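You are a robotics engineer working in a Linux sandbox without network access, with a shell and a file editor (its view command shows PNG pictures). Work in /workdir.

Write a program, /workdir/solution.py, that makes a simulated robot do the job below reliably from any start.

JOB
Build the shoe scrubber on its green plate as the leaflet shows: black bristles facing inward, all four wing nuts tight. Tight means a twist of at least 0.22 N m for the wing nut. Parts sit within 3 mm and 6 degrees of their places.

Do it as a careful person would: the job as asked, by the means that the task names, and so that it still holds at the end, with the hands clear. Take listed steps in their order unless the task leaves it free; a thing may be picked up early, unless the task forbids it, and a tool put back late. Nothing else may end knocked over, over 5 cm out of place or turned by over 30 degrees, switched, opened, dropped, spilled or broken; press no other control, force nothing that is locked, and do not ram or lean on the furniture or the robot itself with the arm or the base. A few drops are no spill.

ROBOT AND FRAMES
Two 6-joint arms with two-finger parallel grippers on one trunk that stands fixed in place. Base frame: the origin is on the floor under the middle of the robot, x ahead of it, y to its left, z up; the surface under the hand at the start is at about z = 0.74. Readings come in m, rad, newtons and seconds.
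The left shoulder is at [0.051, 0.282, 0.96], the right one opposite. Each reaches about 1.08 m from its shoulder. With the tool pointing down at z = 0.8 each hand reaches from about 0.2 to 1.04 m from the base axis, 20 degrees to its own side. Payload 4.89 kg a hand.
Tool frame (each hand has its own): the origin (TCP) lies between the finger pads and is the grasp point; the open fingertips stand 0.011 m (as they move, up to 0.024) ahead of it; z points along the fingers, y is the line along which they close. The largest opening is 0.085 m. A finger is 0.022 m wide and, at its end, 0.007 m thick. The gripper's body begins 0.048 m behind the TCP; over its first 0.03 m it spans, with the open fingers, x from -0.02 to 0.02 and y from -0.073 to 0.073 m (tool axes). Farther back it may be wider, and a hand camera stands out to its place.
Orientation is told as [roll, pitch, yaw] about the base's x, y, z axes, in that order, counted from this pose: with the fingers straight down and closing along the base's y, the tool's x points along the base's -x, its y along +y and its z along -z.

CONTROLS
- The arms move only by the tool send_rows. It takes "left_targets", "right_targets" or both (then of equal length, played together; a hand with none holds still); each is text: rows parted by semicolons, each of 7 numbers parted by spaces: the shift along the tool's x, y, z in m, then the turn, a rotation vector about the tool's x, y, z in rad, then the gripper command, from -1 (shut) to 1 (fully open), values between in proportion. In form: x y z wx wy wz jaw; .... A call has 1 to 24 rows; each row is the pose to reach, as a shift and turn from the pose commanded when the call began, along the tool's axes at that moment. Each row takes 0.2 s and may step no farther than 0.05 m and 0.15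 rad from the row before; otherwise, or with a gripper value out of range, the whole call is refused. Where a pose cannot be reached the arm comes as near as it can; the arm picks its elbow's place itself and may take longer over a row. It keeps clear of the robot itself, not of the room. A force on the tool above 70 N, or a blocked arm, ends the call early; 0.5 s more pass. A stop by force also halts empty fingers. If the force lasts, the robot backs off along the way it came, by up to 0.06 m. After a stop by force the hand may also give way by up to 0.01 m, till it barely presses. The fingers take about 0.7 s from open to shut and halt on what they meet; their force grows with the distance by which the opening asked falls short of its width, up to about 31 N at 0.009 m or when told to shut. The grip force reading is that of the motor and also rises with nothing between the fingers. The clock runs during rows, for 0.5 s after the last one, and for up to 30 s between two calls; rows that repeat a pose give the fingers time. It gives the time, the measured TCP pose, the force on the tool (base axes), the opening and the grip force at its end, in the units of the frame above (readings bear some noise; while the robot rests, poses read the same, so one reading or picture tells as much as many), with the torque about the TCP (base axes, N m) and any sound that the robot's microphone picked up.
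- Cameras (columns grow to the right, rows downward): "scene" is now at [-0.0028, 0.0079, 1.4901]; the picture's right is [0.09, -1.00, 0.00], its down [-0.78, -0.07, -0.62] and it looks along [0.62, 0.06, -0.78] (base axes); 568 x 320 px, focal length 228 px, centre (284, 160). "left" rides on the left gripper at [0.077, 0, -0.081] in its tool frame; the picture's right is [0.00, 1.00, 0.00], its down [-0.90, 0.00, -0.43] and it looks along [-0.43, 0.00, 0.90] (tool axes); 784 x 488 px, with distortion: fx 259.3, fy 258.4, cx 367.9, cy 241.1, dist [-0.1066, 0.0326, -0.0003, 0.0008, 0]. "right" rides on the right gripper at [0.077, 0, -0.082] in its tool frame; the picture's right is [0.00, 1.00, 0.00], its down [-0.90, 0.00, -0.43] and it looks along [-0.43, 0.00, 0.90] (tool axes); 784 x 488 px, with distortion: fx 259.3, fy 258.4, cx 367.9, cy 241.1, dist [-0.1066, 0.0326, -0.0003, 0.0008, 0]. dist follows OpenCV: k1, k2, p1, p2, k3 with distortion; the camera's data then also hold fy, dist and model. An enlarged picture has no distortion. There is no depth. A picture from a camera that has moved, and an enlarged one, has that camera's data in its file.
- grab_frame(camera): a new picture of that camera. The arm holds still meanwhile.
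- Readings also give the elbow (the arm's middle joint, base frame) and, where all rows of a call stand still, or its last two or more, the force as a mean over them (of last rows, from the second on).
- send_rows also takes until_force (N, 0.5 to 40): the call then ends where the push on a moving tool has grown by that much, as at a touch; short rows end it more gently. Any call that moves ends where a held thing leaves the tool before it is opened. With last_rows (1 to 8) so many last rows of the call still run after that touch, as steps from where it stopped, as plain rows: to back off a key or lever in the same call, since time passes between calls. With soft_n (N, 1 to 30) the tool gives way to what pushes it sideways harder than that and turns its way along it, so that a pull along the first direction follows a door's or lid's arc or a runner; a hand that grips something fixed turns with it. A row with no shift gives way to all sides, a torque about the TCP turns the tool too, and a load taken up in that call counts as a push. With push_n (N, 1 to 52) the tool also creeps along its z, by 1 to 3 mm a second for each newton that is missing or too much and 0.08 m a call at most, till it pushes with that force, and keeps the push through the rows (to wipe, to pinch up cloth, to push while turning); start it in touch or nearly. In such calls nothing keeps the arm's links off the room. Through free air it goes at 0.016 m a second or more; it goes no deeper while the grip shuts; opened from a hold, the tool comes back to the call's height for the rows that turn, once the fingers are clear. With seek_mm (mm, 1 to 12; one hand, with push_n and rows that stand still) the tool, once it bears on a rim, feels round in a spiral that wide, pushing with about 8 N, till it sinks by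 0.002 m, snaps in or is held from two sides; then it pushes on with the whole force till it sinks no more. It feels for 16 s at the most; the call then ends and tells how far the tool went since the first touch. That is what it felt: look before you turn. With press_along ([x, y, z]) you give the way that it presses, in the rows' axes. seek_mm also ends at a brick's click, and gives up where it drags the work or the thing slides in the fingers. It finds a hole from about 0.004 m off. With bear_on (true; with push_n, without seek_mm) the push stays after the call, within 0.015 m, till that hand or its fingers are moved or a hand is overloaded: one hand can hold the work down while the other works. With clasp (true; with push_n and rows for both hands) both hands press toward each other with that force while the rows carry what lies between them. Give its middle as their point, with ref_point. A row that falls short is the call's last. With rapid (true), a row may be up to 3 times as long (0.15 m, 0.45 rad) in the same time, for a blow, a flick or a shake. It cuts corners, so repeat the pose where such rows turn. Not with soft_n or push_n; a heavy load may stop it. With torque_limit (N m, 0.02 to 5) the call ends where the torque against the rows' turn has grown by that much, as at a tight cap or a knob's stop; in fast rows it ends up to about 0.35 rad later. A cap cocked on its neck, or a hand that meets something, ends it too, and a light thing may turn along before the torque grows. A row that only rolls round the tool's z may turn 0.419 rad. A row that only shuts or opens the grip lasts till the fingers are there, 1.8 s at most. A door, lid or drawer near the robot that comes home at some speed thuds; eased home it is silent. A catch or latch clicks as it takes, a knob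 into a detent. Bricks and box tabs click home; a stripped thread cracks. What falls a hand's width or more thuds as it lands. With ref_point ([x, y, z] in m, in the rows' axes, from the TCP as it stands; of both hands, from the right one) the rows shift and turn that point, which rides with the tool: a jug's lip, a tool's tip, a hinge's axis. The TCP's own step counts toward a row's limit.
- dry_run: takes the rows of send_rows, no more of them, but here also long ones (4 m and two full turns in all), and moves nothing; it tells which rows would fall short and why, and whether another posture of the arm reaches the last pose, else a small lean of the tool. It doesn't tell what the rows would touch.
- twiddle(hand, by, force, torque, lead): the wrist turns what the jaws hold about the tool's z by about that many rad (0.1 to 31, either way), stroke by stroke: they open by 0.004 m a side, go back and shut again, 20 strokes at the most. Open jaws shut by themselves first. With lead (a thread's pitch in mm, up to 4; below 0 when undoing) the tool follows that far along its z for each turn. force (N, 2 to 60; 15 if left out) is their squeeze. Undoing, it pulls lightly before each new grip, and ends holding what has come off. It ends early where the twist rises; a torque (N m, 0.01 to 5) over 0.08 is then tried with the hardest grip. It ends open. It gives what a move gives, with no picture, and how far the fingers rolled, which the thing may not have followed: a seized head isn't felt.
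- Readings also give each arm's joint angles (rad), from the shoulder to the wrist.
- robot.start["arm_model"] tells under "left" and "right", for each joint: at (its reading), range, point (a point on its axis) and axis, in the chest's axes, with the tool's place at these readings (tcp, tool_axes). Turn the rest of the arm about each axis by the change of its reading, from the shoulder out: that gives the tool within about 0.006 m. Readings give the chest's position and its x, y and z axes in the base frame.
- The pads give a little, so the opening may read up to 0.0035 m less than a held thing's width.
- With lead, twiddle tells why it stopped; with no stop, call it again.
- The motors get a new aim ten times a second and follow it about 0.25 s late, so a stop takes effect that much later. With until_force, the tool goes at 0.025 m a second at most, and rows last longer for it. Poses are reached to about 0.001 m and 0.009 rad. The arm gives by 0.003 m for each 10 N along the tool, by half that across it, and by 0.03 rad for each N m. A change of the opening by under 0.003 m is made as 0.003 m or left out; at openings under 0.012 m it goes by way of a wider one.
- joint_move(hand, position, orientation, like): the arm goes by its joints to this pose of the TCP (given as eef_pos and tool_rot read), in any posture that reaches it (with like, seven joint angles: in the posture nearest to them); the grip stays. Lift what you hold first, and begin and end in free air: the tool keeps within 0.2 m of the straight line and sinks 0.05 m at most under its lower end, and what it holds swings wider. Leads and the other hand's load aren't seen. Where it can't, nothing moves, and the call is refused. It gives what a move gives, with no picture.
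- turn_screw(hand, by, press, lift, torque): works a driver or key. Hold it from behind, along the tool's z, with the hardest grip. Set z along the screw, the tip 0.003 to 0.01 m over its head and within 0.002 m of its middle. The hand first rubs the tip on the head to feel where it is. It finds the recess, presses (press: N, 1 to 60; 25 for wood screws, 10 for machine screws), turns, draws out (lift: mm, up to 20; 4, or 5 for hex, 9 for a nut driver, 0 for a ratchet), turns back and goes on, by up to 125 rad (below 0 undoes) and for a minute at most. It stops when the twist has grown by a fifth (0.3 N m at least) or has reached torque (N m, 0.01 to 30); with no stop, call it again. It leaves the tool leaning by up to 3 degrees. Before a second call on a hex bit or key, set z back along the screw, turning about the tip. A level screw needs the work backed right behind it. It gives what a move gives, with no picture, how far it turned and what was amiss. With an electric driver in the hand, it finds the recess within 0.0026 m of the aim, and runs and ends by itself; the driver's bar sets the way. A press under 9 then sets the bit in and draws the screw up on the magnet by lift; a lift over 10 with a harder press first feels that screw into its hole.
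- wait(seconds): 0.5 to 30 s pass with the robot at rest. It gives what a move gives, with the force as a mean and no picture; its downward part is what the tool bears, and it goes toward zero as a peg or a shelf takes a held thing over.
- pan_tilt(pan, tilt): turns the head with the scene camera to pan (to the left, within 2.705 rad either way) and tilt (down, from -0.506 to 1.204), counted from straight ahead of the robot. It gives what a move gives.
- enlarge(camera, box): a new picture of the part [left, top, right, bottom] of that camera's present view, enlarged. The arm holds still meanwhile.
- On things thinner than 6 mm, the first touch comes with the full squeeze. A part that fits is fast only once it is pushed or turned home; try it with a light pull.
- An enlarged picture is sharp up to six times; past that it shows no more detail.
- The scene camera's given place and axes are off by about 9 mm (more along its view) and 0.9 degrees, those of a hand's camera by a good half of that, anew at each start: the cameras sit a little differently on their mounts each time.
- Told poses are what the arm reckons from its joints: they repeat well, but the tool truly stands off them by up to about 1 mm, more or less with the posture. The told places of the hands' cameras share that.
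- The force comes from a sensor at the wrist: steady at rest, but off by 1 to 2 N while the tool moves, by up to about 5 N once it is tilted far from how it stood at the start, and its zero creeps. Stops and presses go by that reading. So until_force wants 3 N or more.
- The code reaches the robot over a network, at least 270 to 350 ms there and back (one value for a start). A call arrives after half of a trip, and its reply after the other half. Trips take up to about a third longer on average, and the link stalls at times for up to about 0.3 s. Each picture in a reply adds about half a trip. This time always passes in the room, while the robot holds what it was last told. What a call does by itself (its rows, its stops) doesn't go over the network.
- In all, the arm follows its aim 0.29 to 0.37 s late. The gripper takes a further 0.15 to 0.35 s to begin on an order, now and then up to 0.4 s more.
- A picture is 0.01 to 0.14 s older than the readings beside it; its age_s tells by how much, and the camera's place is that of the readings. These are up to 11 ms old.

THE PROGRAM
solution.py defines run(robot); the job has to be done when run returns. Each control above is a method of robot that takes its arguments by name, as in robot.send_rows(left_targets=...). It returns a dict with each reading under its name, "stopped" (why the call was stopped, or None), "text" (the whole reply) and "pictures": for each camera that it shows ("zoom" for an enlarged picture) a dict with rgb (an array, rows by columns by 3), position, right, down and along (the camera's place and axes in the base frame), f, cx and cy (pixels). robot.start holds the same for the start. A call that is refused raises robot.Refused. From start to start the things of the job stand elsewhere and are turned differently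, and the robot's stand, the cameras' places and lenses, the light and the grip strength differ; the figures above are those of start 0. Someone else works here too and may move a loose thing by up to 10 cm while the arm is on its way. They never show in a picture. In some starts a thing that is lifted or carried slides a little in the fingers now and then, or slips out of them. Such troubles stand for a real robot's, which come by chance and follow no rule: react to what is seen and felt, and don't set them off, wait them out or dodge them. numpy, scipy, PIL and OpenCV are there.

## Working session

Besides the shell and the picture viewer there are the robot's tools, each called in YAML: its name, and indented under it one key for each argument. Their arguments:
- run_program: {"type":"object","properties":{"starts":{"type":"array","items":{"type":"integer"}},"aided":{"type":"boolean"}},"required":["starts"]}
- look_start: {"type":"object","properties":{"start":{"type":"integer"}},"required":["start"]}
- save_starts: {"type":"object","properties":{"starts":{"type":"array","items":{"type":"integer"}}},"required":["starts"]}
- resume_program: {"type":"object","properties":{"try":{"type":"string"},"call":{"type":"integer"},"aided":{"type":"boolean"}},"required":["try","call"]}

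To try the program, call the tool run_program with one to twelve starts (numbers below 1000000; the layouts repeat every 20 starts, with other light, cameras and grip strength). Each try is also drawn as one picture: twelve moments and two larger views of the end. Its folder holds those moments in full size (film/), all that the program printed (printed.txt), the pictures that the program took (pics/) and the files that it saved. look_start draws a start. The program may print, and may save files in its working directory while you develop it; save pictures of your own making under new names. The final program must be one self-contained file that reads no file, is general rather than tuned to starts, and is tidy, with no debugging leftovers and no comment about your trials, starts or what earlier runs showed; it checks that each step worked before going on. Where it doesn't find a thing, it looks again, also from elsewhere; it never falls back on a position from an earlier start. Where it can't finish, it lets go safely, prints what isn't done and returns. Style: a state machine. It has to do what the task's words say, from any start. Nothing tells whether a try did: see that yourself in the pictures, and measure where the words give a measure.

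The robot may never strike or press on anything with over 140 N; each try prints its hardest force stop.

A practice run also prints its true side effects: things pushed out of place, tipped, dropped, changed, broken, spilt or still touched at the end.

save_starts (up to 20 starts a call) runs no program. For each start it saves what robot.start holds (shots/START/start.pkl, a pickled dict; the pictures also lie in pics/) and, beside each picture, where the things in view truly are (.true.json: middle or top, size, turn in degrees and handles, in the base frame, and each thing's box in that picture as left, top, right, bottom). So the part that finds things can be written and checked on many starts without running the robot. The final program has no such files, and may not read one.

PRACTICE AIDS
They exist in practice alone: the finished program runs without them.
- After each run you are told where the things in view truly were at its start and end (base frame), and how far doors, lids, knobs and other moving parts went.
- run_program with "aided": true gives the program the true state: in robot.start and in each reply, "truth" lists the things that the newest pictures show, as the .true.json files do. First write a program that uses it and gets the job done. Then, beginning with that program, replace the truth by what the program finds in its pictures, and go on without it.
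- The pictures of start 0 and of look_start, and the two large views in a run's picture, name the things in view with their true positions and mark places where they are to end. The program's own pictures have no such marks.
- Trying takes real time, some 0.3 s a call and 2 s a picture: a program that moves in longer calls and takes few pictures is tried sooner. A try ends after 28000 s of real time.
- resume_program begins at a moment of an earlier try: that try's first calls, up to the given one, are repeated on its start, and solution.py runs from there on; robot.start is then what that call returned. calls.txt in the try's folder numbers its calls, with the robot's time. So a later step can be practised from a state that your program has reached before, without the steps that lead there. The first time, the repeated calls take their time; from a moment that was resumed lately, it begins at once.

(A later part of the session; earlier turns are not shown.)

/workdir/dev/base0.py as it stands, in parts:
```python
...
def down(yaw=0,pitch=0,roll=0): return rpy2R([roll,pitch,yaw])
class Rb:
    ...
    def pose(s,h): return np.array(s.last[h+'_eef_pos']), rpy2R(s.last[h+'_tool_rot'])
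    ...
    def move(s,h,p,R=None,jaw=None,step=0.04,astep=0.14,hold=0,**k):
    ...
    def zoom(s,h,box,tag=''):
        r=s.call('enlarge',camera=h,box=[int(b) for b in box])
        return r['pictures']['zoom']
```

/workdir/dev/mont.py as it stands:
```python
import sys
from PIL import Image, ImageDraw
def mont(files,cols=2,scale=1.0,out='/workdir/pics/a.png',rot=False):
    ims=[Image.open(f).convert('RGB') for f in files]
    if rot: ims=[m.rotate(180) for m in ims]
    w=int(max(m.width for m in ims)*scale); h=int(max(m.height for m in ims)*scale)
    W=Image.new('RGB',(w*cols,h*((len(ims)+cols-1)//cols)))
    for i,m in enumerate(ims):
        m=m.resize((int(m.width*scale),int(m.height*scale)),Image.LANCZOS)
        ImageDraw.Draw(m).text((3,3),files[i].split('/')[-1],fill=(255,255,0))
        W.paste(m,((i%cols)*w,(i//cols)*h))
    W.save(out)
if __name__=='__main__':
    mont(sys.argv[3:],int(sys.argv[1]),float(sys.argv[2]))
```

View /workdir/pics/a.png

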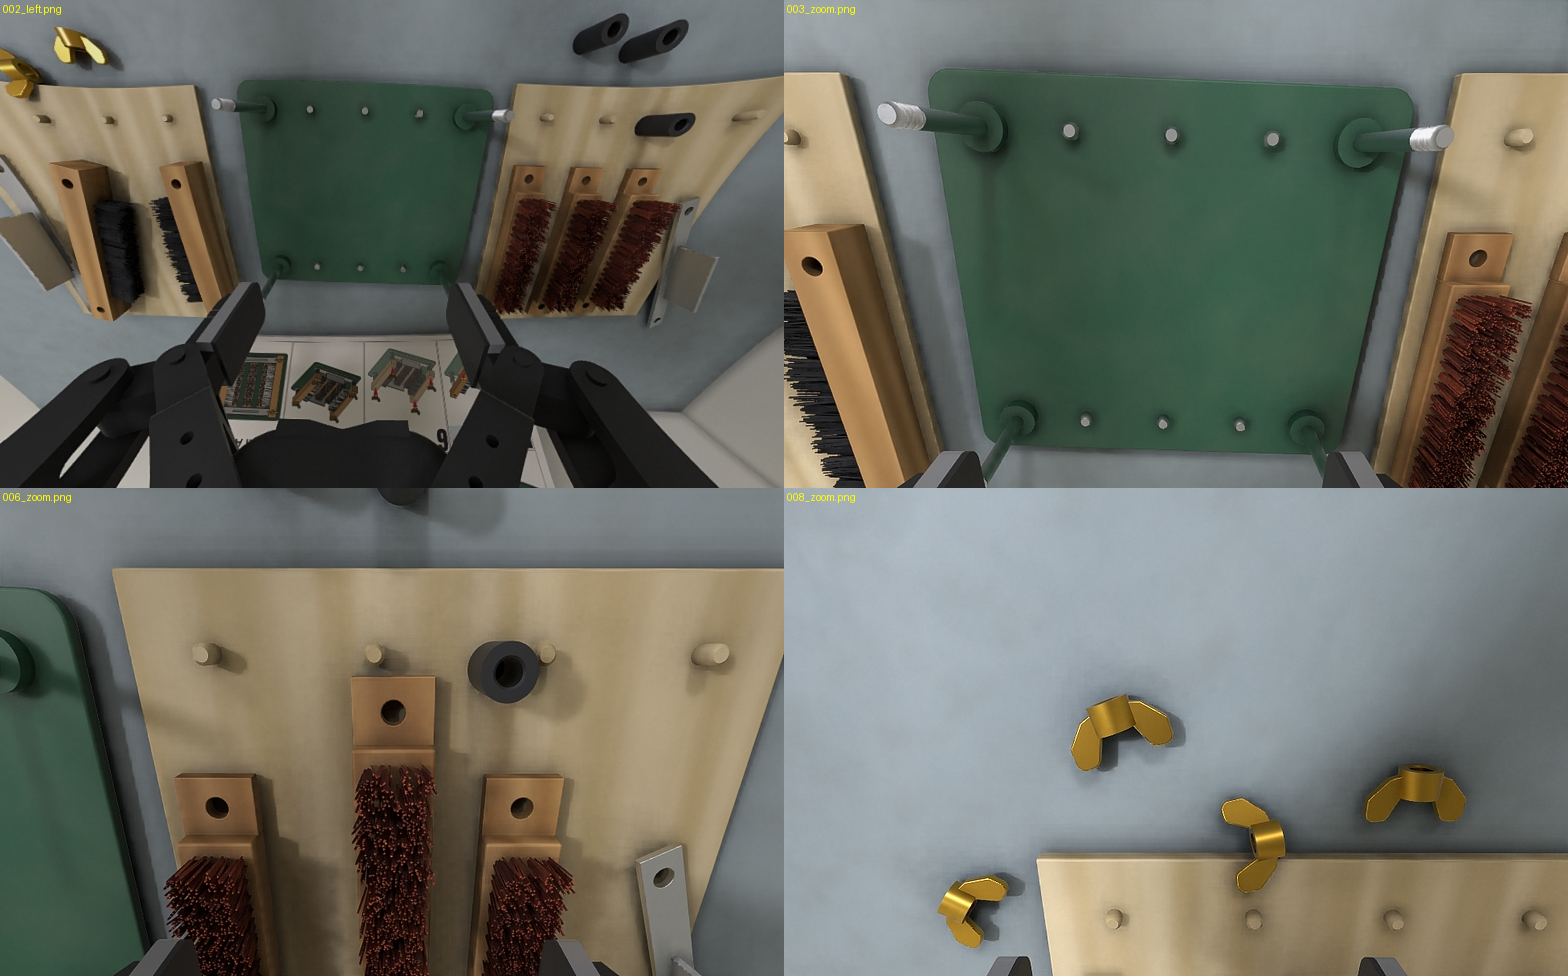

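```bash
cd /workdir; cat >> dev/base0.py <<'EOF'
    def cam(s,h):
        p,R=s.pose(h)
        c=p+R@np.array([0.077,0,-0.081]); A=R@np.array([[0,1,0],[-0.903,0,-0.4298],[-0.4298,0,0.903]]).T
        return c,A
    def look(s,h,X,half):
        c,A=s.cam(h); v=A.T@(np.array(X)-c); x,y=v[0]/v[2],v[1]/v[2]; r2=x*x+y*y
        pic=s.r.start['pictures'][h]; k=pic['dist']; g=1+k[0]*r2+k[1]*r2*r2
        u,w=pic['cx']+pic['f']*x*g,pic['cy']+pic['fy']*y*g
        hh=max(half/v[2]*pic['f'],41); hw=hh*784/488
        return s.zoom(h,[max(0,u-hw),max(0,w-hh),min(784,u+hw),min(488,w+hh)])
    def view(s,h,X,dist,R,half,off=-0.25):
        A=R@np.array([[0,1,0],[-0.903,0,-0.4298],[-0.4298,0,0.903]]).T
        d=A@np.array([0,off,1.]); d/=np.linalg.norm(d)
        c=np.array(X)-d*dist
        s.move(h,c-R@np.array([0.077,0,-0.081]),R)
        return s.look(h,X,half)
EOF
cat dev/base0.py > solution.py; cat >> solution.py <<'EOF'
def run(robot):
    b=Rb(robot)
    P=np.array([0.612,0.112,0.75])
    # side views
    b.move('left',[0.45,0.25,1.0],down(0))
    b.view('left',[0.53,0.205,0.79],0.25,down(0,-0.9),0.06)
    b.look('left',[0.53,0.205,0.825],0.02)
    b.look('left',[0.53,0.16,0.755],0.03)
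    b.view('left',[0.60,0.282,0.765],0.30,down(0,-0.8),0.04)
    b.move('left',[0.50,0.25,1.0],down(0))
    b.view('left',[0.59,0.282,0.755],0.2,down(0),0.03,-0.476)
    b.view('left',[0.466,0.313,0.77],0.2,down(0),0.02,-0.476)
    b.move('left',[0.50,0.35,1.05],down(0))
    b.move('right',[0.40,-0.25,1.0],down(0))
    b.view('right',[0.474,-0.14,0.748],0.16,down(0),0.02,-0.476)
    b.view('right',[0.474,-0.14,0.748],0.22,down(0,-0.7),0.02)
    b.look('right',[0.53,-0.14,0.755],0.02)
    b.move('right',[0.40,-0.25,1.0],down(0))
    b.view('right',[0.67,-0.27,0.765],0.3,down(1.0,-0.5),0.07)
    b.move('right',[0.60,-0.25,1.0],down(0))
    b.view('right',[0.67,-0.2,0.765],0.3,down(0),0.12,-0.476)
    b.view('right',[0.575,-0.27,0.752],0.18,down(0),0.02,-0.476)
    b.view('right',[0.59,-0.08,0.779],0.18,down(0),0.03,-0.476)
EOF
```

```text
(no output)
```

run_program:
  starts: [0]

```text
start 0: the program ran to its end; ended at 40 s after 29 calls; force stops 0; side effects: none; picture: runs/004_start0/film.png
truly, at the start (base frame, m): green scrubber plate middle [0.612, 0.112, 0.789], turned -92.0 degrees; red bottom brush middle [0.672, 0.282, 0.769], turned -90.0 degrees; red bottom brush middle [0.672, 0.346, 0.769], turned -90.0 degrees; red bottom brush middle [0.672, 0.41, 0.769], turned -90.0 degrees; scraper bar middle [0.708, 0.513, 0.765], turned 21.0 degrees; black side brush middle [0.672, -0.08, 0.764], turned -90.0 degrees; scraper bar middle [0.67, -0.27, 0.766], turned 0.0 degrees; black side brush middle [0.671, -0.188, 0.764], turned 75.0 degrees; spacer sleeve middle [0.359, 0.348, 0.755], turned -157.0 degrees; spacer sleeve middle [0.473, 0.358, 0.755], turned 9.0 degrees; spacer sleeve middle [0.466, 0.313, 0.755], turned -103.0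 degrees; spacer sleeve middle [0.535, 0.394, 0.764], turned -105.0 degrees; wing nut middle [0.495, -0.203, 0.748], turned 13.0 degrees; wing nut middle [0.474, -0.14, 0.748], turned 91.0 degrees; wing nut middle [0.527, -0.327, 0.748], turned 149.0 degrees; wing nut middle [0.449, -0.258, 0.748], turned 109.0 degrees
truly, at the end (base frame, m): green scrubber plate middle [0.612, 0.112, 0.789], turned -92.0 degrees; red bottom brush middle [0.672, 0.282, 0.769], turned -90.0 degrees; red bottom brush middle [0.672, 0.346, 0.769], turned -90.0 degrees; red bottom brush middle [0.672, 0.41, 0.769], turned -90.0 degrees; scraper bar middle [0.708, 0.513, 0.765], turned 21.0 degrees; black side brush middle [0.672, -0.08, 0.764], turned -90.0 degrees; scraper bar middle [0.67, -0.27, 0.766], turned 0.0 degrees; black side brush middle [0.671, -0.188, 0.764], turned 75.0 degrees; spacer sleeve middle [0.359, 0.348, 0.755], turned -157.0 degrees; spacer sleeve middle [0.473, 0.358, 0.755], turned 9.0 degrees; spacer sleeve middle [0.466, 0.313, 0.755], turned -103.0 degrees; spacer sleeve middle [0.535, 0.394, 0.764], turned -105.0 degrees; wing nut middle [0.495, -0.203, 0.748], turned 13.0 degrees; wing nut middle [0.474, -0.14, 0.748], turned 91.0 degrees; wing nut middle [0.527, -0.327, 0.748], turned 149.0 degrees; wing nut middle [0.449, -0.258, 0.748], turned 109.0 degrees
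eal 1.2 clock 14.2 stopped None []
   err mm [ 0.1  0.  -0.3] rad [-0.    -0.005 -0.002] F [0.0, -0.6, 0.1] T [0.12, 0.0, 0.01] w 0.0852 0.1
enlarge {'camera': 'left', 'box': [301, 78, 433, 160]} real 0.7 clock None stopped None ['zoom']
send_rows {} real 1.2 clock 16.8 stopped None []
   err mm [-0.2 -0.1  0.2] rad [-0.    -0.005 -0.002] F [-0.6, 0.3, 0.1] T [-0.04, -0.08, 0.0] w 0.0852 0.0
send_rows {} real 1.3 clock 19.1 stopped None []
   err mm [0.  0.1 0.4] rad [ 0.    -0.002  0.   ] F [0.0, -0.1, 0.8] T [0.03, -0.02, -0.01] w 0.0852 0.1
send_rows {} real 1.6 clock 21.5 stopped None []
   err mm [-0.5  0.5  0.2] rad [-0.002  0.004  0.   ] F [-0.4, -0.2, 0.5] T [0.04, -0.08, -0.02] w 0.0852 0.1
enlarge {'camera': 'right', 'box': [301, 81, 433, 163]} real 0.6 clock None stopped None ['zoom']
send_rows {} real 1.2 clock 24.0 stopped None []
   err mm [-0.7 -0.2  0.7] rad [-0.     0.004  0.003] F [0.5, 0.1, 1.1] T [-0.03, 0.11, -0.07] w 0.0852 0.0
enlarge {'camera': 'right', 'box': [302, 136, 433, 218]} real 0.7 clock None stopped None ['zoom']
enlarge {'camera': 'right', 'box': [301, 177, 433, 259]} real 0.8 clock None stopped None ['zoom']
send_rows {} real 1.2 clock 27.0 stopped None []
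   err mm [-0.7  0.4  0.1] rad [ 0.005 -0.006 -0.004] F [0.3, -0.4, 0.3] T [0.07, 0.05, 0.0] w 0.0852 0.1
send_rows {} real 1.4 clock 29.5 stopped None []
   err mm [-0.4  0.4 -0. ] rad [-0.0008  0.0005  0.002 ] F [-0.3, 0.2, 0.6] T [-0.14, -0.06, -0.09] w 0.0852 0.1
enlarge {'camera': 'right', 'box': [267, 114, 467, 239]} real 0.7 clock None stopped None ['zoom']
send_rows {} real 1.5 clock 32.6 stopped None []
   err mm [0.  0.5 0.3] rad [-0.002 -0.002  0.003] F [-0.2, -0.2, 0.0] T [0.04, -0.04, -0.01] w 0.0852 0.1
send_rows {} real 1.0 clock 34.3 stopped None []
   err mm [ 0.1  0.5 -0.3] rad [-0.002  0.002  0.005] F [-0.3, 0.2, 0.7] T [-0.02, -0.07, 0.0] w 0.0852 0.1
enlarge {'camera': 'right', 'box': [183, 6, 552, 236]} real 0.7 clock None stopped None ['zoom']
send_rows {} real 1.2 clock 36.8 stopped None []
   err mm [-0.2 -0.1  0.7] rad [-0.    -0.002 -0.003] F [-0.5, 0.1, 0.5] T [-0.01, -0.07, 0.0] w 0.0852 0.0
enlarge {'camera': 'right', 'box': [301, 79, 433, 161]} real 0.7 clock None stopped None ['zoom']
send_rows {} real 1.3 clock 39.2 stopped None []
   err mm [-0.7  0.3  0.2] rad [-0.003  0.002 -0.004] F [-0.3, -0.5, -0.2] T [0.1, -0.06, -0.02] w 0.0852 0.0
enlarge {'camera': 'right', 'box': [290, 74, 443, 170]} real 0.8 clock None stopped None ['zoom']
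```

```bash
cd /workdir; python3 dev/mont.py 3 0.8 runs/004_start0/pics/*zoom.png
```

```text
(no output)
```

View /workdir/pics/a.png

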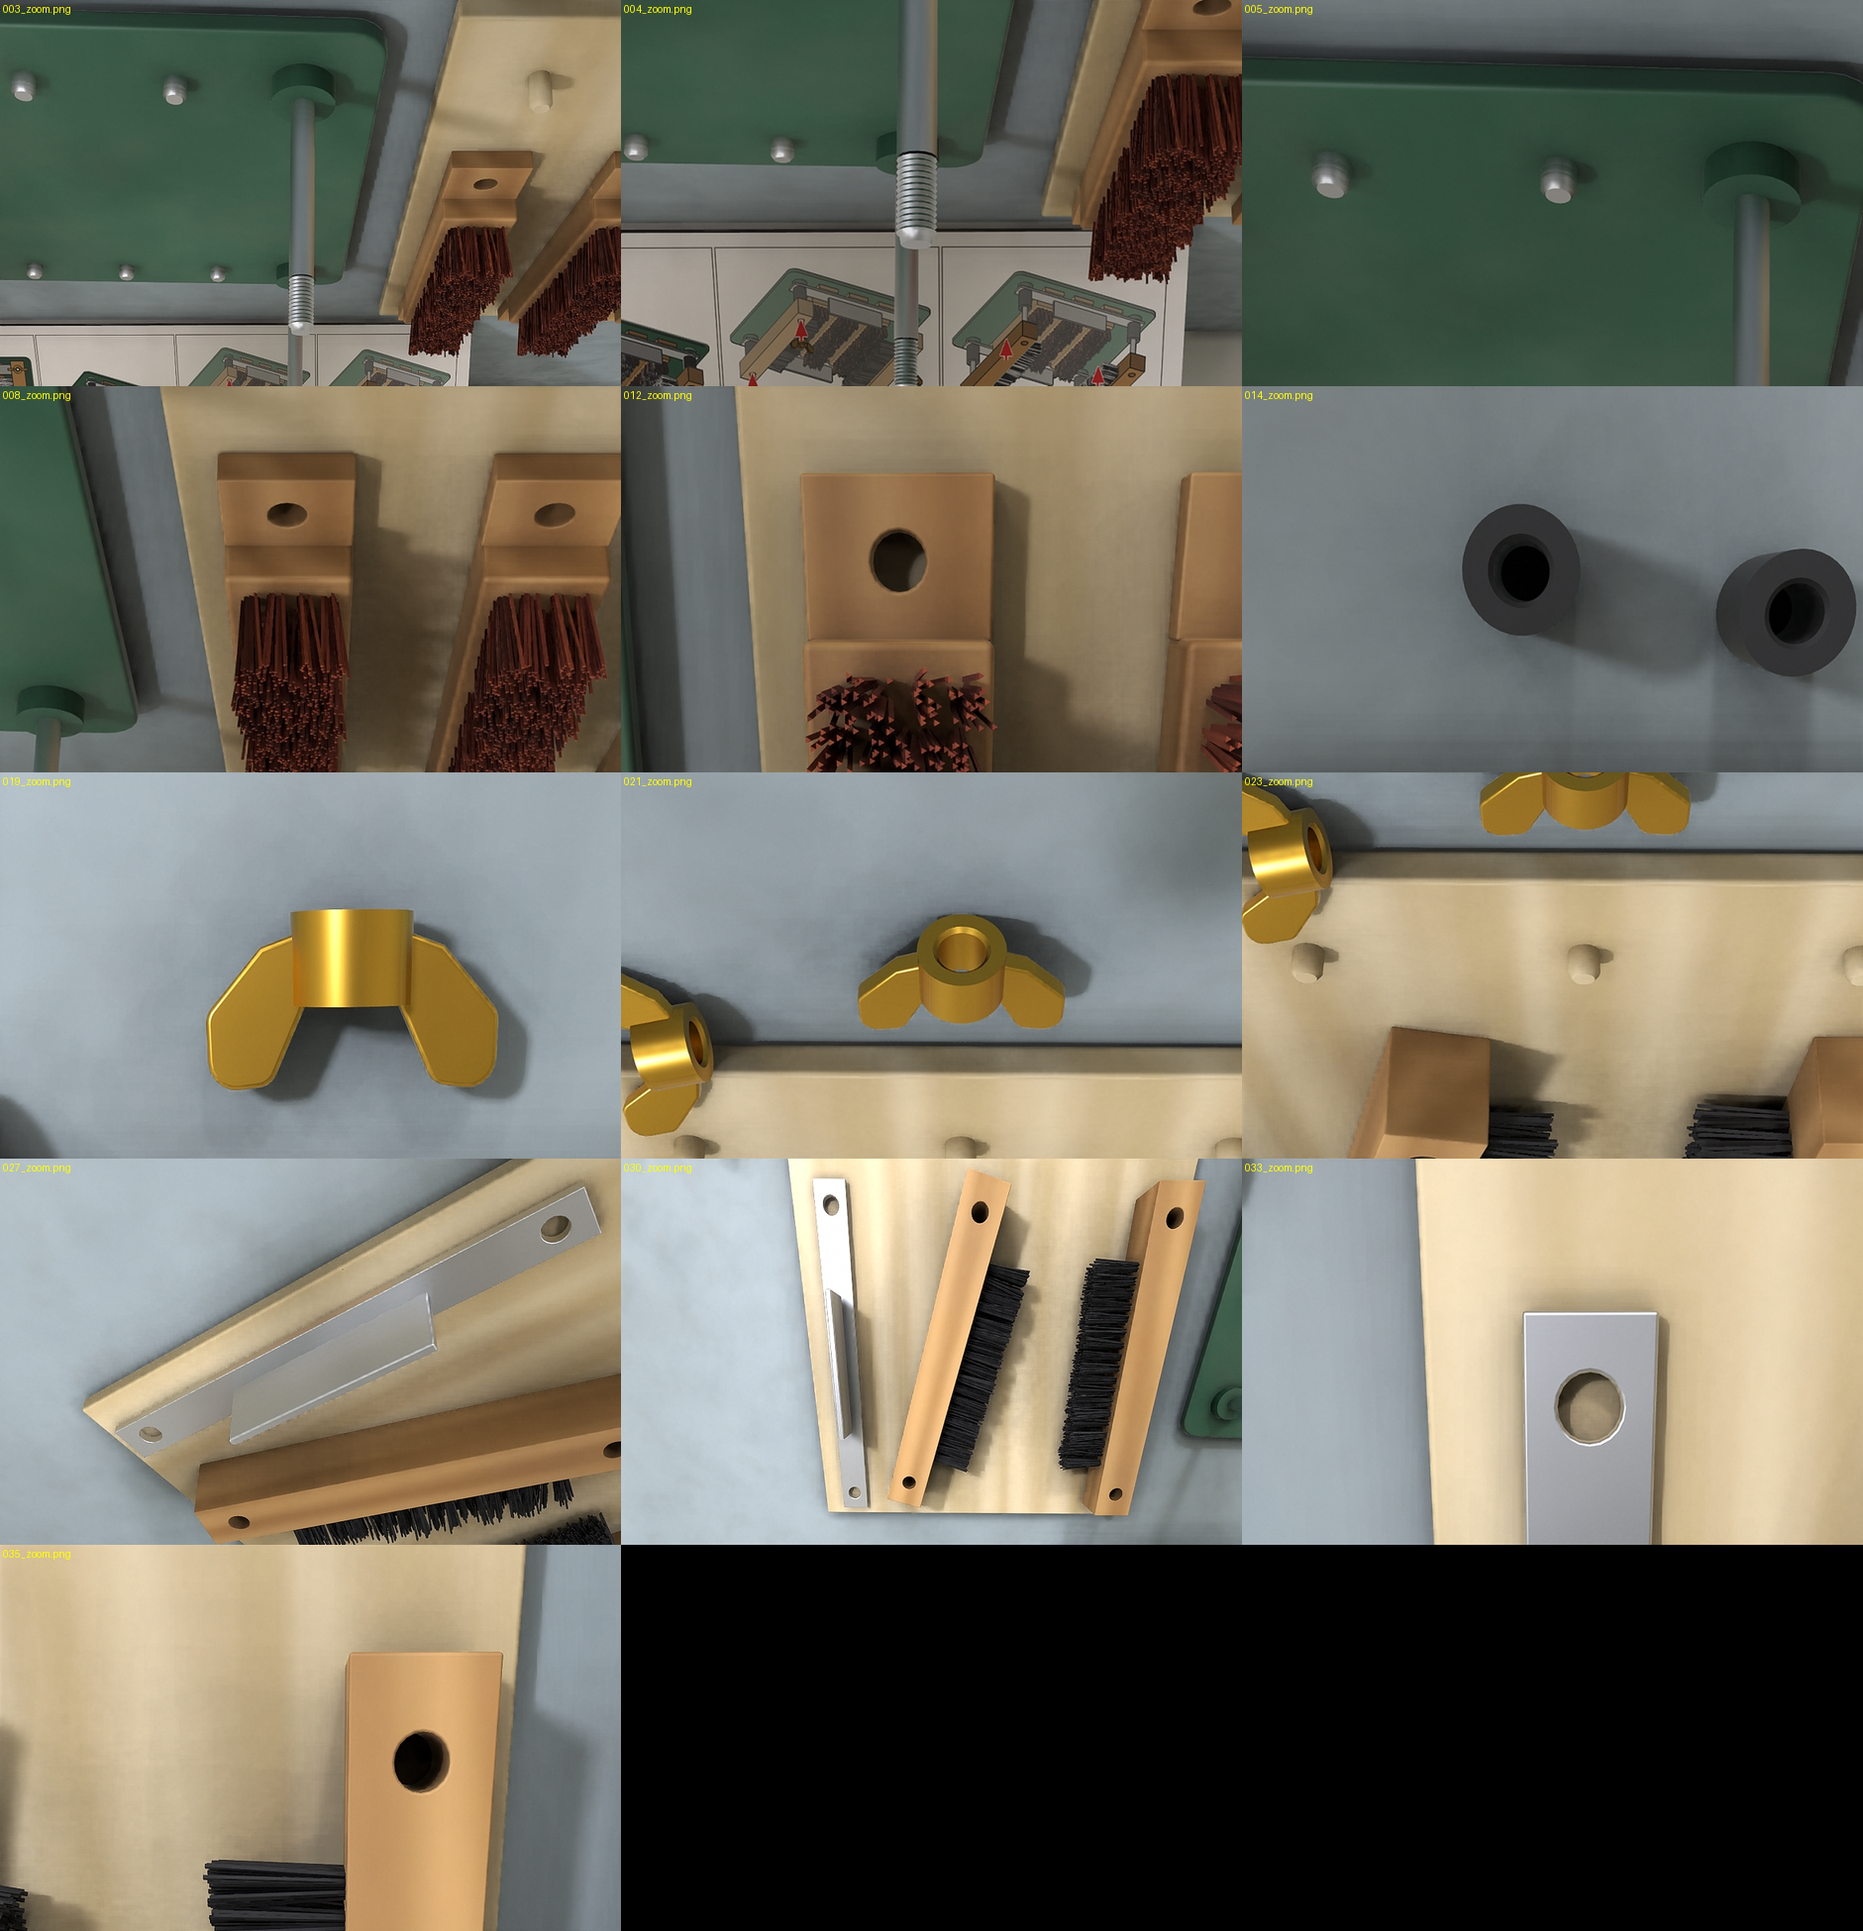

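```bash
cd /workdir; python3 -c "
import cv2,scipy,numpy,sys;print(cv2.__version__,scipy.__version__,numpy.__version__,sys.version)"; pip list 2>/dev/null | head -40; cat runs/004_start0/pics/003_zoom.json; echo
cat dev/base0.py > solution.py; cat >> solution.py <<'EOF'
def run(robot):
    b=Rb(robot)
    P=np.array([0.612,0.112,0.79])
    for h,park in (('left',[0.45,0.45,1.05]),('right',[0.45,-0.35,1.05])):
        for (yaw,pitch,roll,dist) in ((0,0,0,0.26),(0,0,0,0.36),(1.3,0,0,0.28),(-1.3,0,0,0.28),(0,-0.5,0,0.30),(0,0,0.45,0.30),(0,0,-0.45,0.30),(0,0.25,0,0.30)):
            b.view(h,P,dist,down(yaw,pitch,roll),0.125,-0.33)
        b.move(h,park,down(0))
        b.zoom(h,[180,260,560,488])
    # gripper seen from the other hand
    b.move('left',[0.45,0.15,0.95],down(0))
    b.view('right',[0.45,0.15,1.03],0.40,down(np.pi/2,-1.0),0.13)
    b.move('left',[0.45,0.15,0.95],down(np.pi/2))
    b.look('right',[0.45,0.15,1.03],0.13)
    b.look('right',[0.45,0.15,0.97],0.05)
    b.move('left',[0.45,0.15,0.95],down(np.pi/2),jaw=-0.5,hold=4)
    b.look('right',[0.45,0.15,0.97],0.05)
    b.zoom('left',[180,260,560,488])
    b.move('left',[0.45,0.15,0.95],down(0),jaw=-0.5,hold=4)
    b.look('right',[0.45,0.15,0.97],0.05)
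    b.move('left',[0.45,0.15,0.95],down(-np.pi/2),jaw=-1,hold=4)
    b.look('right',[0.45,0.15,0.97],0.05)
    b.look('right',[0.45,0.15,1.03],0.13)
    b.look('right',[0.95,0.1,0.85],0.2)
    b.zoom('left',[180,260,560,488])
EOF
```

```text
4.12.0 1.16.1 2.3.5 3.13.15 (main, Aug  5 2026, 12:25:43) [GCC 15.3.0]
{"position": [0.3074, 0.2048, 0.9047], "right": [0.0015, 1.0, -0.004], "down": [0.2212, 0.0036, 0.9752], "along": [0.9752, -0.0024, -0.2212], "f": 945.5, "cx": 392.1, "cy": 492.5, "age_s": 0.051}
```

run_program:
  starts: [0]

```text
start 0: the program ran to its end; ended at 85 s after 52 calls; force stops 0; side effects: none; picture: runs/005_start0/film.png
truly, at the start (base frame, m): green scrubber plate middle [0.612, 0.112, 0.789], turned -92.0 degrees; red bottom brush middle [0.672, 0.282, 0.769], turned -90.0 degrees; red bottom brush middle [0.672, 0.346, 0.769], turned -90.0 degrees; red bottom brush middle [0.672, 0.41, 0.769], turned -90.0 degrees; scraper bar middle [0.708, 0.513, 0.765], turned 21.0 degrees; black side brush middle [0.672, -0.08, 0.764], turned -90.0 degrees; scraper bar middle [0.67, -0.27, 0.766], turned 0.0 degrees; black side brush middle [0.671, -0.188, 0.764], turned 75.0 degrees; spacer sleeve middle [0.359, 0.348, 0.755], turned -157.0 degrees; spacer sleeve middle [0.473, 0.358, 0.755], turned 9.0 degrees; spacer sleeve middle [0.466, 0.313, 0.755], turned -103.0 degrees; spacer sleeve middle [0.535, 0.394, 0.764], turned -105.0 degrees; wing nut middle [0.495, -0.203, 0.748], turned 13.0 degrees; wing nut middle [0.474, -0.14, 0.748], turned 91.0 degrees; wing nut middle [0.527, -0.327, 0.748], turned 149.0 degrees; wing nut middle [0.449, -0.258, 0.748], turned 109.0 degrees
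truly, at the end (base frame, m): green scrubber plate middle [0.612, 0.112, 0.789], turned -92.0 degrees; red bottom brush middle [0.672, 0.282, 0.769], turned -90.0 degrees; red bottom brush middle [0.672, 0.346, 0.769], turned -90.0 degrees; red bottom brush middle [0.672, 0.41, 0.769], turned -90.0 degrees; scraper bar middle [0.708, 0.513, 0.765], turned 21.0 degrees; black side brush middle [0.672, -0.08, 0.764], turned -90.0 degrees; scraper bar middle [0.67, -0.27, 0.766], turned 0.0 degrees; black side brush middle [0.671, -0.188, 0.764], turned 75.0 degrees; spacer sleeve middle [0.359, 0.348, 0.755], turned -157.0 degrees; spacer sleeve middle [0.473, 0.358, 0.755], turned 9.0 degrees; spacer sleeve middle [0.466, 0.313, 0.755], turned -103.0 degrees; spacer sleeve middle [0.535, 0.394, 0.764], turned -105.0 degrees; wing nut middle [0.495, -0.203, 0.748], turned 13.0 degrees; wing nut middle [0.474, -0.14, 0.748], turned 91.0 degrees; wing nut middle [0.527, -0.327, 0.748], turned 149.0 degrees; wing nut middle [0.449, -0.258, 0.748], turned 109.0 degrees
0.7 clock None stopped None ['zoom']
send_rows {} real 1.2 clock 54.1 stopped None []
   err mm [ -0.1 -38.4 -17.2] rad [ 0.1913 -0.0061  0.0032] F [-1.0, 0.6, -0.2] T [-0.11, -0.13, 0.0] w 0.0852 0.2
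enlarge {'camera': 'right', 'box': [178, 34, 563, 273]} real 0.8 clock None stopped None ['zoom']
send_rows {} real 2.4 clock 58.4 stopped None []
   err mm [  -0.7  -41.7 -105.7] rad [ 0.19   -0.0032 -0.0017] F [0.2, 0.7, 0.4] T [-0.13, 0.04, 0.0] w 0.0852 0.0
enlarge {'camera': 'right', 'box': [180, 260, 560, 488]} real 0.7 clock None stopped None ['zoom']
send_rows {} real 1.6 clock 61.5 stopped None []
   err mm [ 0.  -0.4 -0.1] rad [ 0.006 -0.    -0.004] F [-0.6, -0.1, 1.0] T [0.0, -0.07, 0.0] w 0.0852 0.1
send_rows {} real 2.2 clock 65.2 stopped None []
   err mm [ -0.6 -73.7 -63.8] rad [ 0.188  -0.0004 -0.0038] F [1.0, 1.7, 1.1] T [-0.34, 0.0, 0.04] w 0.0852 0.1
enlarge {'camera': 'right', 'box': [244, 111, 492, 266]} real 0.6 clock None stopped None ['zoom']
send_rows {} real 2.1 clock 69.1 stopped None []
   err mm [ 0.  -0.1  0. ] rad [ 0.002   0.003  -0.0028] F [-0.3, 0.1, -0.1] T [0.0, -0.03, 0.0] w 0.0852 0.0
enlarge {'camera': 'right', 'box': [243, 111, 492, 266]} real 0.7 clock None stopped None ['zoom']
enlarge {'camera': 'right', 'box': [302, 112, 433, 194]} real 0.7 clock None stopped None ['zoom']
send_rows {} real 1.6 clock 72.9 stopped None []
   err mm [ 0.  -0.1  0.1] rad [ 0.002   0.003  -0.0028] F [-1.0, -0.4, -0.2] T [0.07, -0.13, 0.02] w 0.0212 0.1
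enlarge {'camera': 'right', 'box': [302, 112, 433, 194]} real 0.7 clock None stopped None ['zoom']
enlarge {'camera': 'left', 'box': [180, 260, 560, 488]} real 0.9 clock None stopped None ['zoom']
send_rows {} real 2.3 clock 78.1 stopped None []
   err mm [-0.1 -0.3  0.1] rad [ 0.002 -0.002 -0.003] F [-0.6, -0.5, 0.5] T [0.08, -0.08, 0.0] w 0.0212 0.1
enlarge {'camera': 'right', 'box': [302, 112, 433, 194]} real 0.7 clock None stopped None ['zoom']
send_rows {} real 2.6 clock 82.8 stopped None []
   err mm [-0.1 -0.4  0.2] rad [-0.003   0.002  -0.0032] F [-0.4, -0.1, 0.8] T [0.02, -0.05, 0.01] w 0.0 22.7
enlarge {'camera': 'right', 'box': [302, 112, 433, 194]} real 0.7 clock None stopped None ['zoom']
enlarge {'camera': 'right', 'box': [243, 111, 492, 266]} real 0.7 clock None stopped None ['zoom']
enlarge {'camera': 'right', 'box': [0, 0, 269, 210]} real 0.7 clock None stopped None ['zoom']
enlarge {'camera': 'left', 'box': [180, 260, 560, 488]} real 0.8 clock None stopped None ['zoom']
```

```bash
cd /workdir; grep -A1 send_rows runs/005_start0/printed.txt | grep err | head -20; ls runs/005_start0/pics/*zoom.png | wc -l; python3 dev/mont.py 3 0.75 $(ls runs/005_start0/pics/*zoom.png | tail -10)
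```

```text
   err mm [ 0.  -0.5  0. ] rad [ 0.002  0.003 -0.   ] F [0.0, -0.1, 0.3] T [0.0, -0.01, 0.02] w 0.0852 0.1
   err mm [-0.7 -0.3 -0.2] rad [0.    0.    0.002] F [-1.0, -0.3, -0.1] T [0.05, -0.14, -0.01] w 0.0852 0.1
   err mm [-0.2  0.1  0.2] rad [-0.0029  0.0008  0.004 ] F [-1.1, -0.5, 0.2] T [0.06, -0.15, 0.01] w 0.0852 0.1
   err mm [-0.   0.   0.1] rad [ 0.0014  0.0025 -0.002 ] F [-0.9, 0.3, 0.7] T [-0.04, -0.12, 0.0] w 0.0852 0.0
   err mm [-0.3  0.3  0.3] rad [-0.0026 -0.003   0.0006] F [0.1, -0.2, 1.7] T [0.07, 0.07, 0.02] w 0.0852 0.0
   err mm [-0.3 -0.5 -0.8] rad [-0.002 -0.002 -0.003] F [-0.3, -0.6, -0.8] T [0.15, -0.06, -0.01] w 0.0852 0.1
   err mm [ 0.  -0.   0.4] rad [-0.002 -0.002 -0.003] F [-1.0, -0.2, 1.9] T [0.12, -0.11, 0.04] w 0.0852 0.1
   err mm [ 0.3 -0.1  0.2] rad [ 0.0039 -0.002  -0.003 ] F [-1.3, 0.0, 0.2] T [0.0, -0.16, 0.0] w 0.0852 0.0
   err mm [ 0.1  0.  -0.1] rad [-0.003 -0.003 -0.003] F [-1.3, -0.8, 0.2] T [0.14, -0.19, 0.0] w 0.0852 0.0
   err mm [-0.5  1.  -0.3] rad [-0.003  0.002  0.   ] F [0.1, -0.3, 0.4] T [0.05, 0.01, 0.01] w 0.0852 0.2
   err mm [-0.   0.   0.2] rad [0. 0. 0.] F [0.0, 0.4, 0.0] T [-0.03, 0.0, -0.02] w 0.0852 0.0
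   err mm [0.2 0.2 0.2] rad [-0.0017  0.0015  0.004 ] F [-0.3, 0.1, 0.1] T [-0.01, -0.05, 0.01] w 0.0852 0.1
   err mm [-0.1 -0.2  0.3] rad [ 0.0042 -0.004   0.005 ] F [0.2, 0.2, 0.0] T [-0.03, 0.04, 0.0] w 0.0852 0.0
   err mm [-0.7  0.7  0.3] rad [-0.    -0.003 -0.002] F [0.2, -0.9, 1.3] T [0.11, 0.06, 0.03] w 0.0852 0.0
   err mm [0.1 0.1 0.2] rad [ 0.004 -0.    -0.001] F [0.0, 0.8, 0.3] T [-0.17, -0.03, -0.05] w 0.0852 0.1
   err mm [ -0.8 -39.1  -0.2] rad [ 0.188  -0.0043 -0.0026] F [0.1, -0.7, 0.3] T [0.15, 0.02, 0.01] w 0.0852 0.1
   err mm [ -0.1 -38.4 -17.2] rad [ 0.1913 -0.0061  0.0032] F [-1.0, 0.6, -0.2] T [-0.11, -0.13, 0.0] w 0.0852 0.2
   err mm [  -0.7  -41.7 -105.7] rad [ 0.19   -0.0032 -0.0017] F [0.2, 0.7, 0.4] T [-0.13, 0.04, 0.0] w 0.0852 0.0
   err mm [ 0.  -0.4 -0.1] rad [ 0.006 -0.    -0.004] F [-0.6, -0.1, 1.0] T [0.0, -0.07, 0.0] w 0.0852 0.1
   err mm [ -0.6 -73.7 -63.8] rad [ 0.188  -0.0004 -0.0038] F [1.0, 1.7, 1.1] T [-0.34, 0.0, 0.04] w 0.0852 0.1
28
```

View /workdir/pics/a.png

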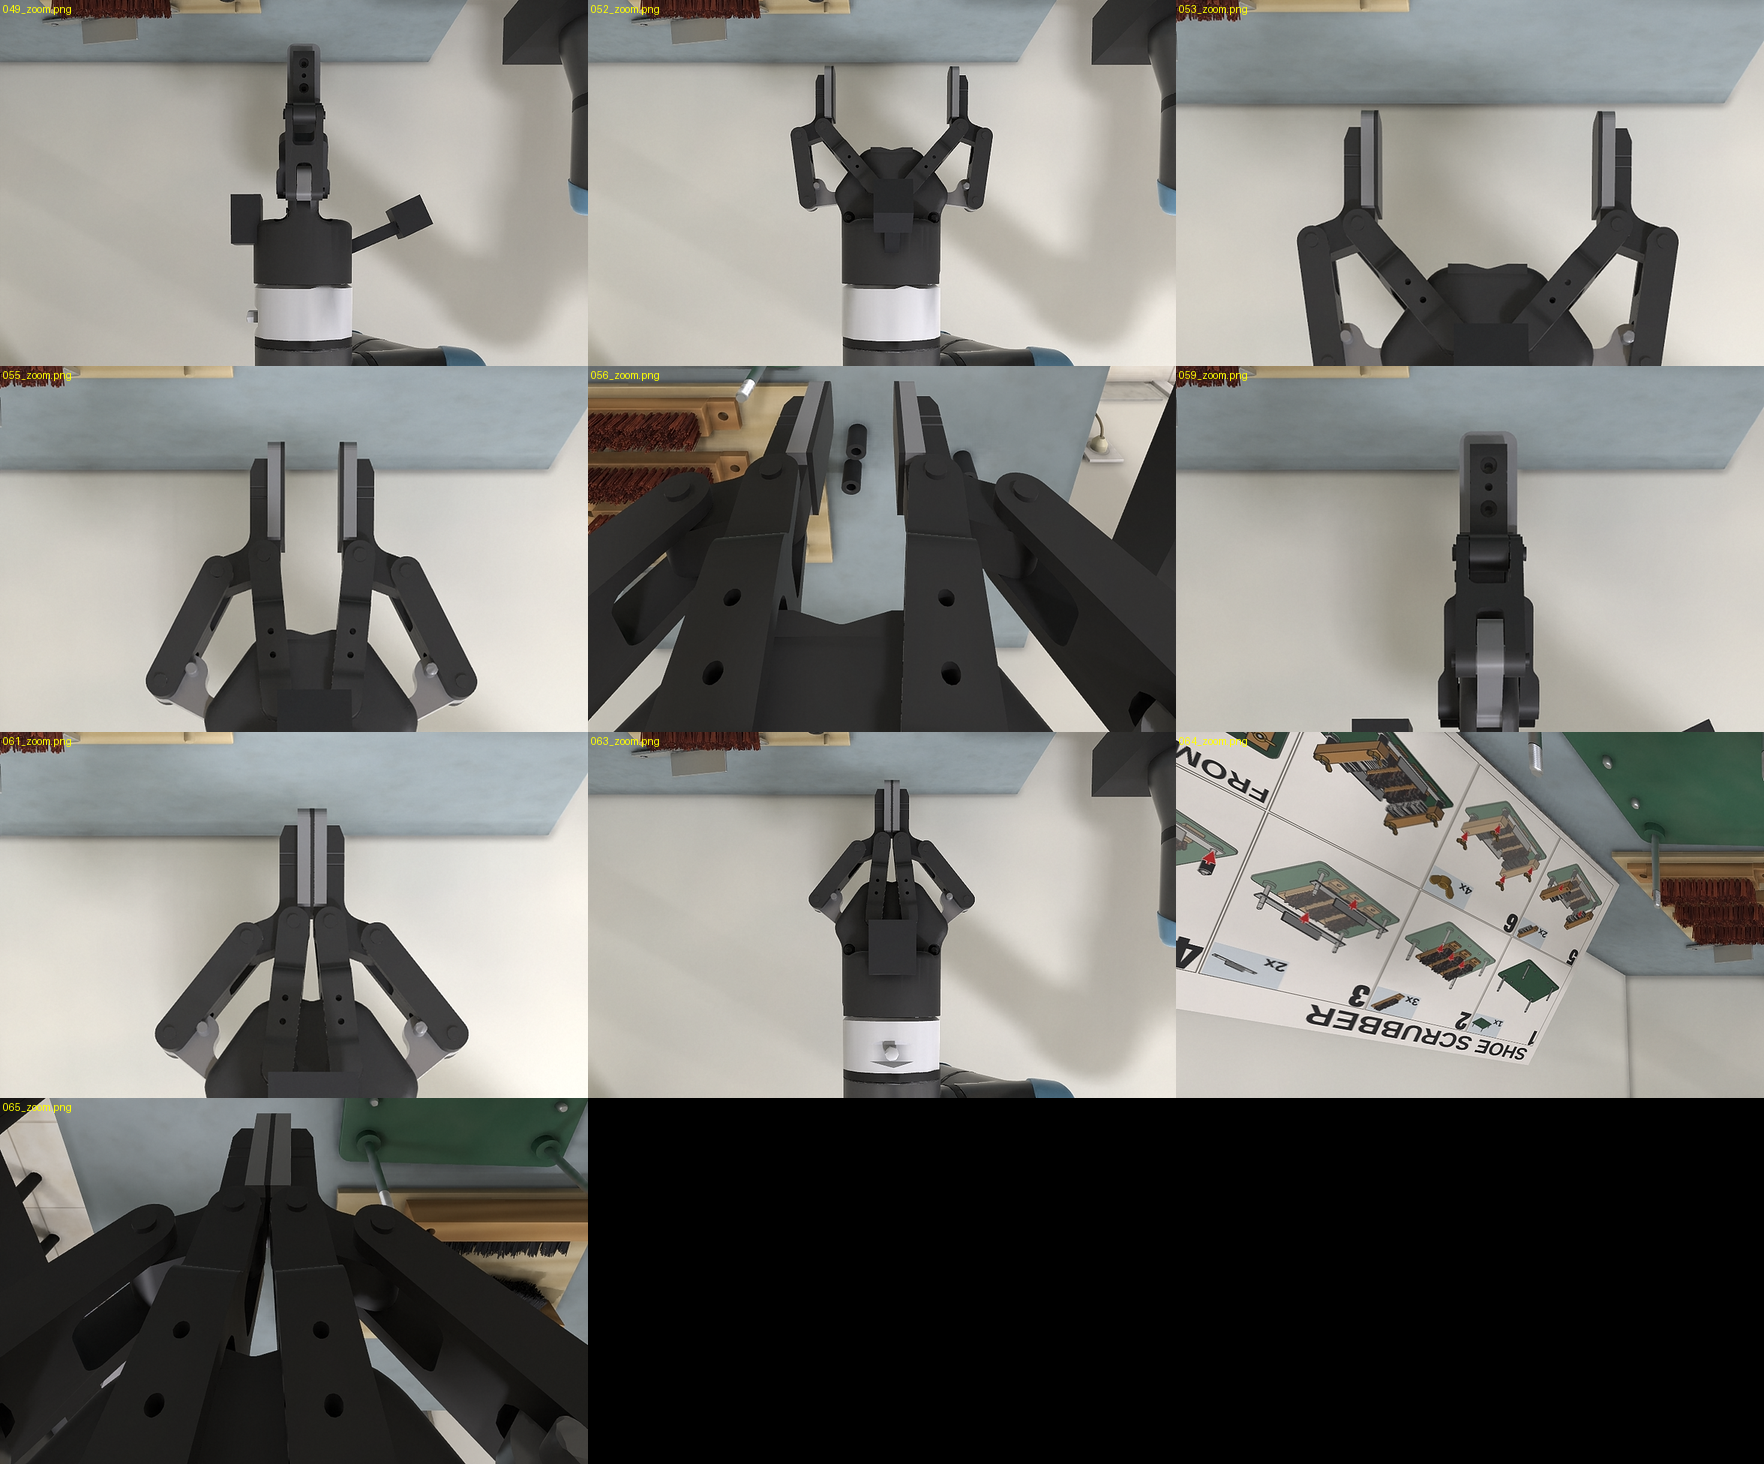

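```bash
cd /workdir; python3 dev/mont.py 3 0.8 $(ls runs/005_start0/pics/*zoom.png | head -9)
```

```text
(no output)
```

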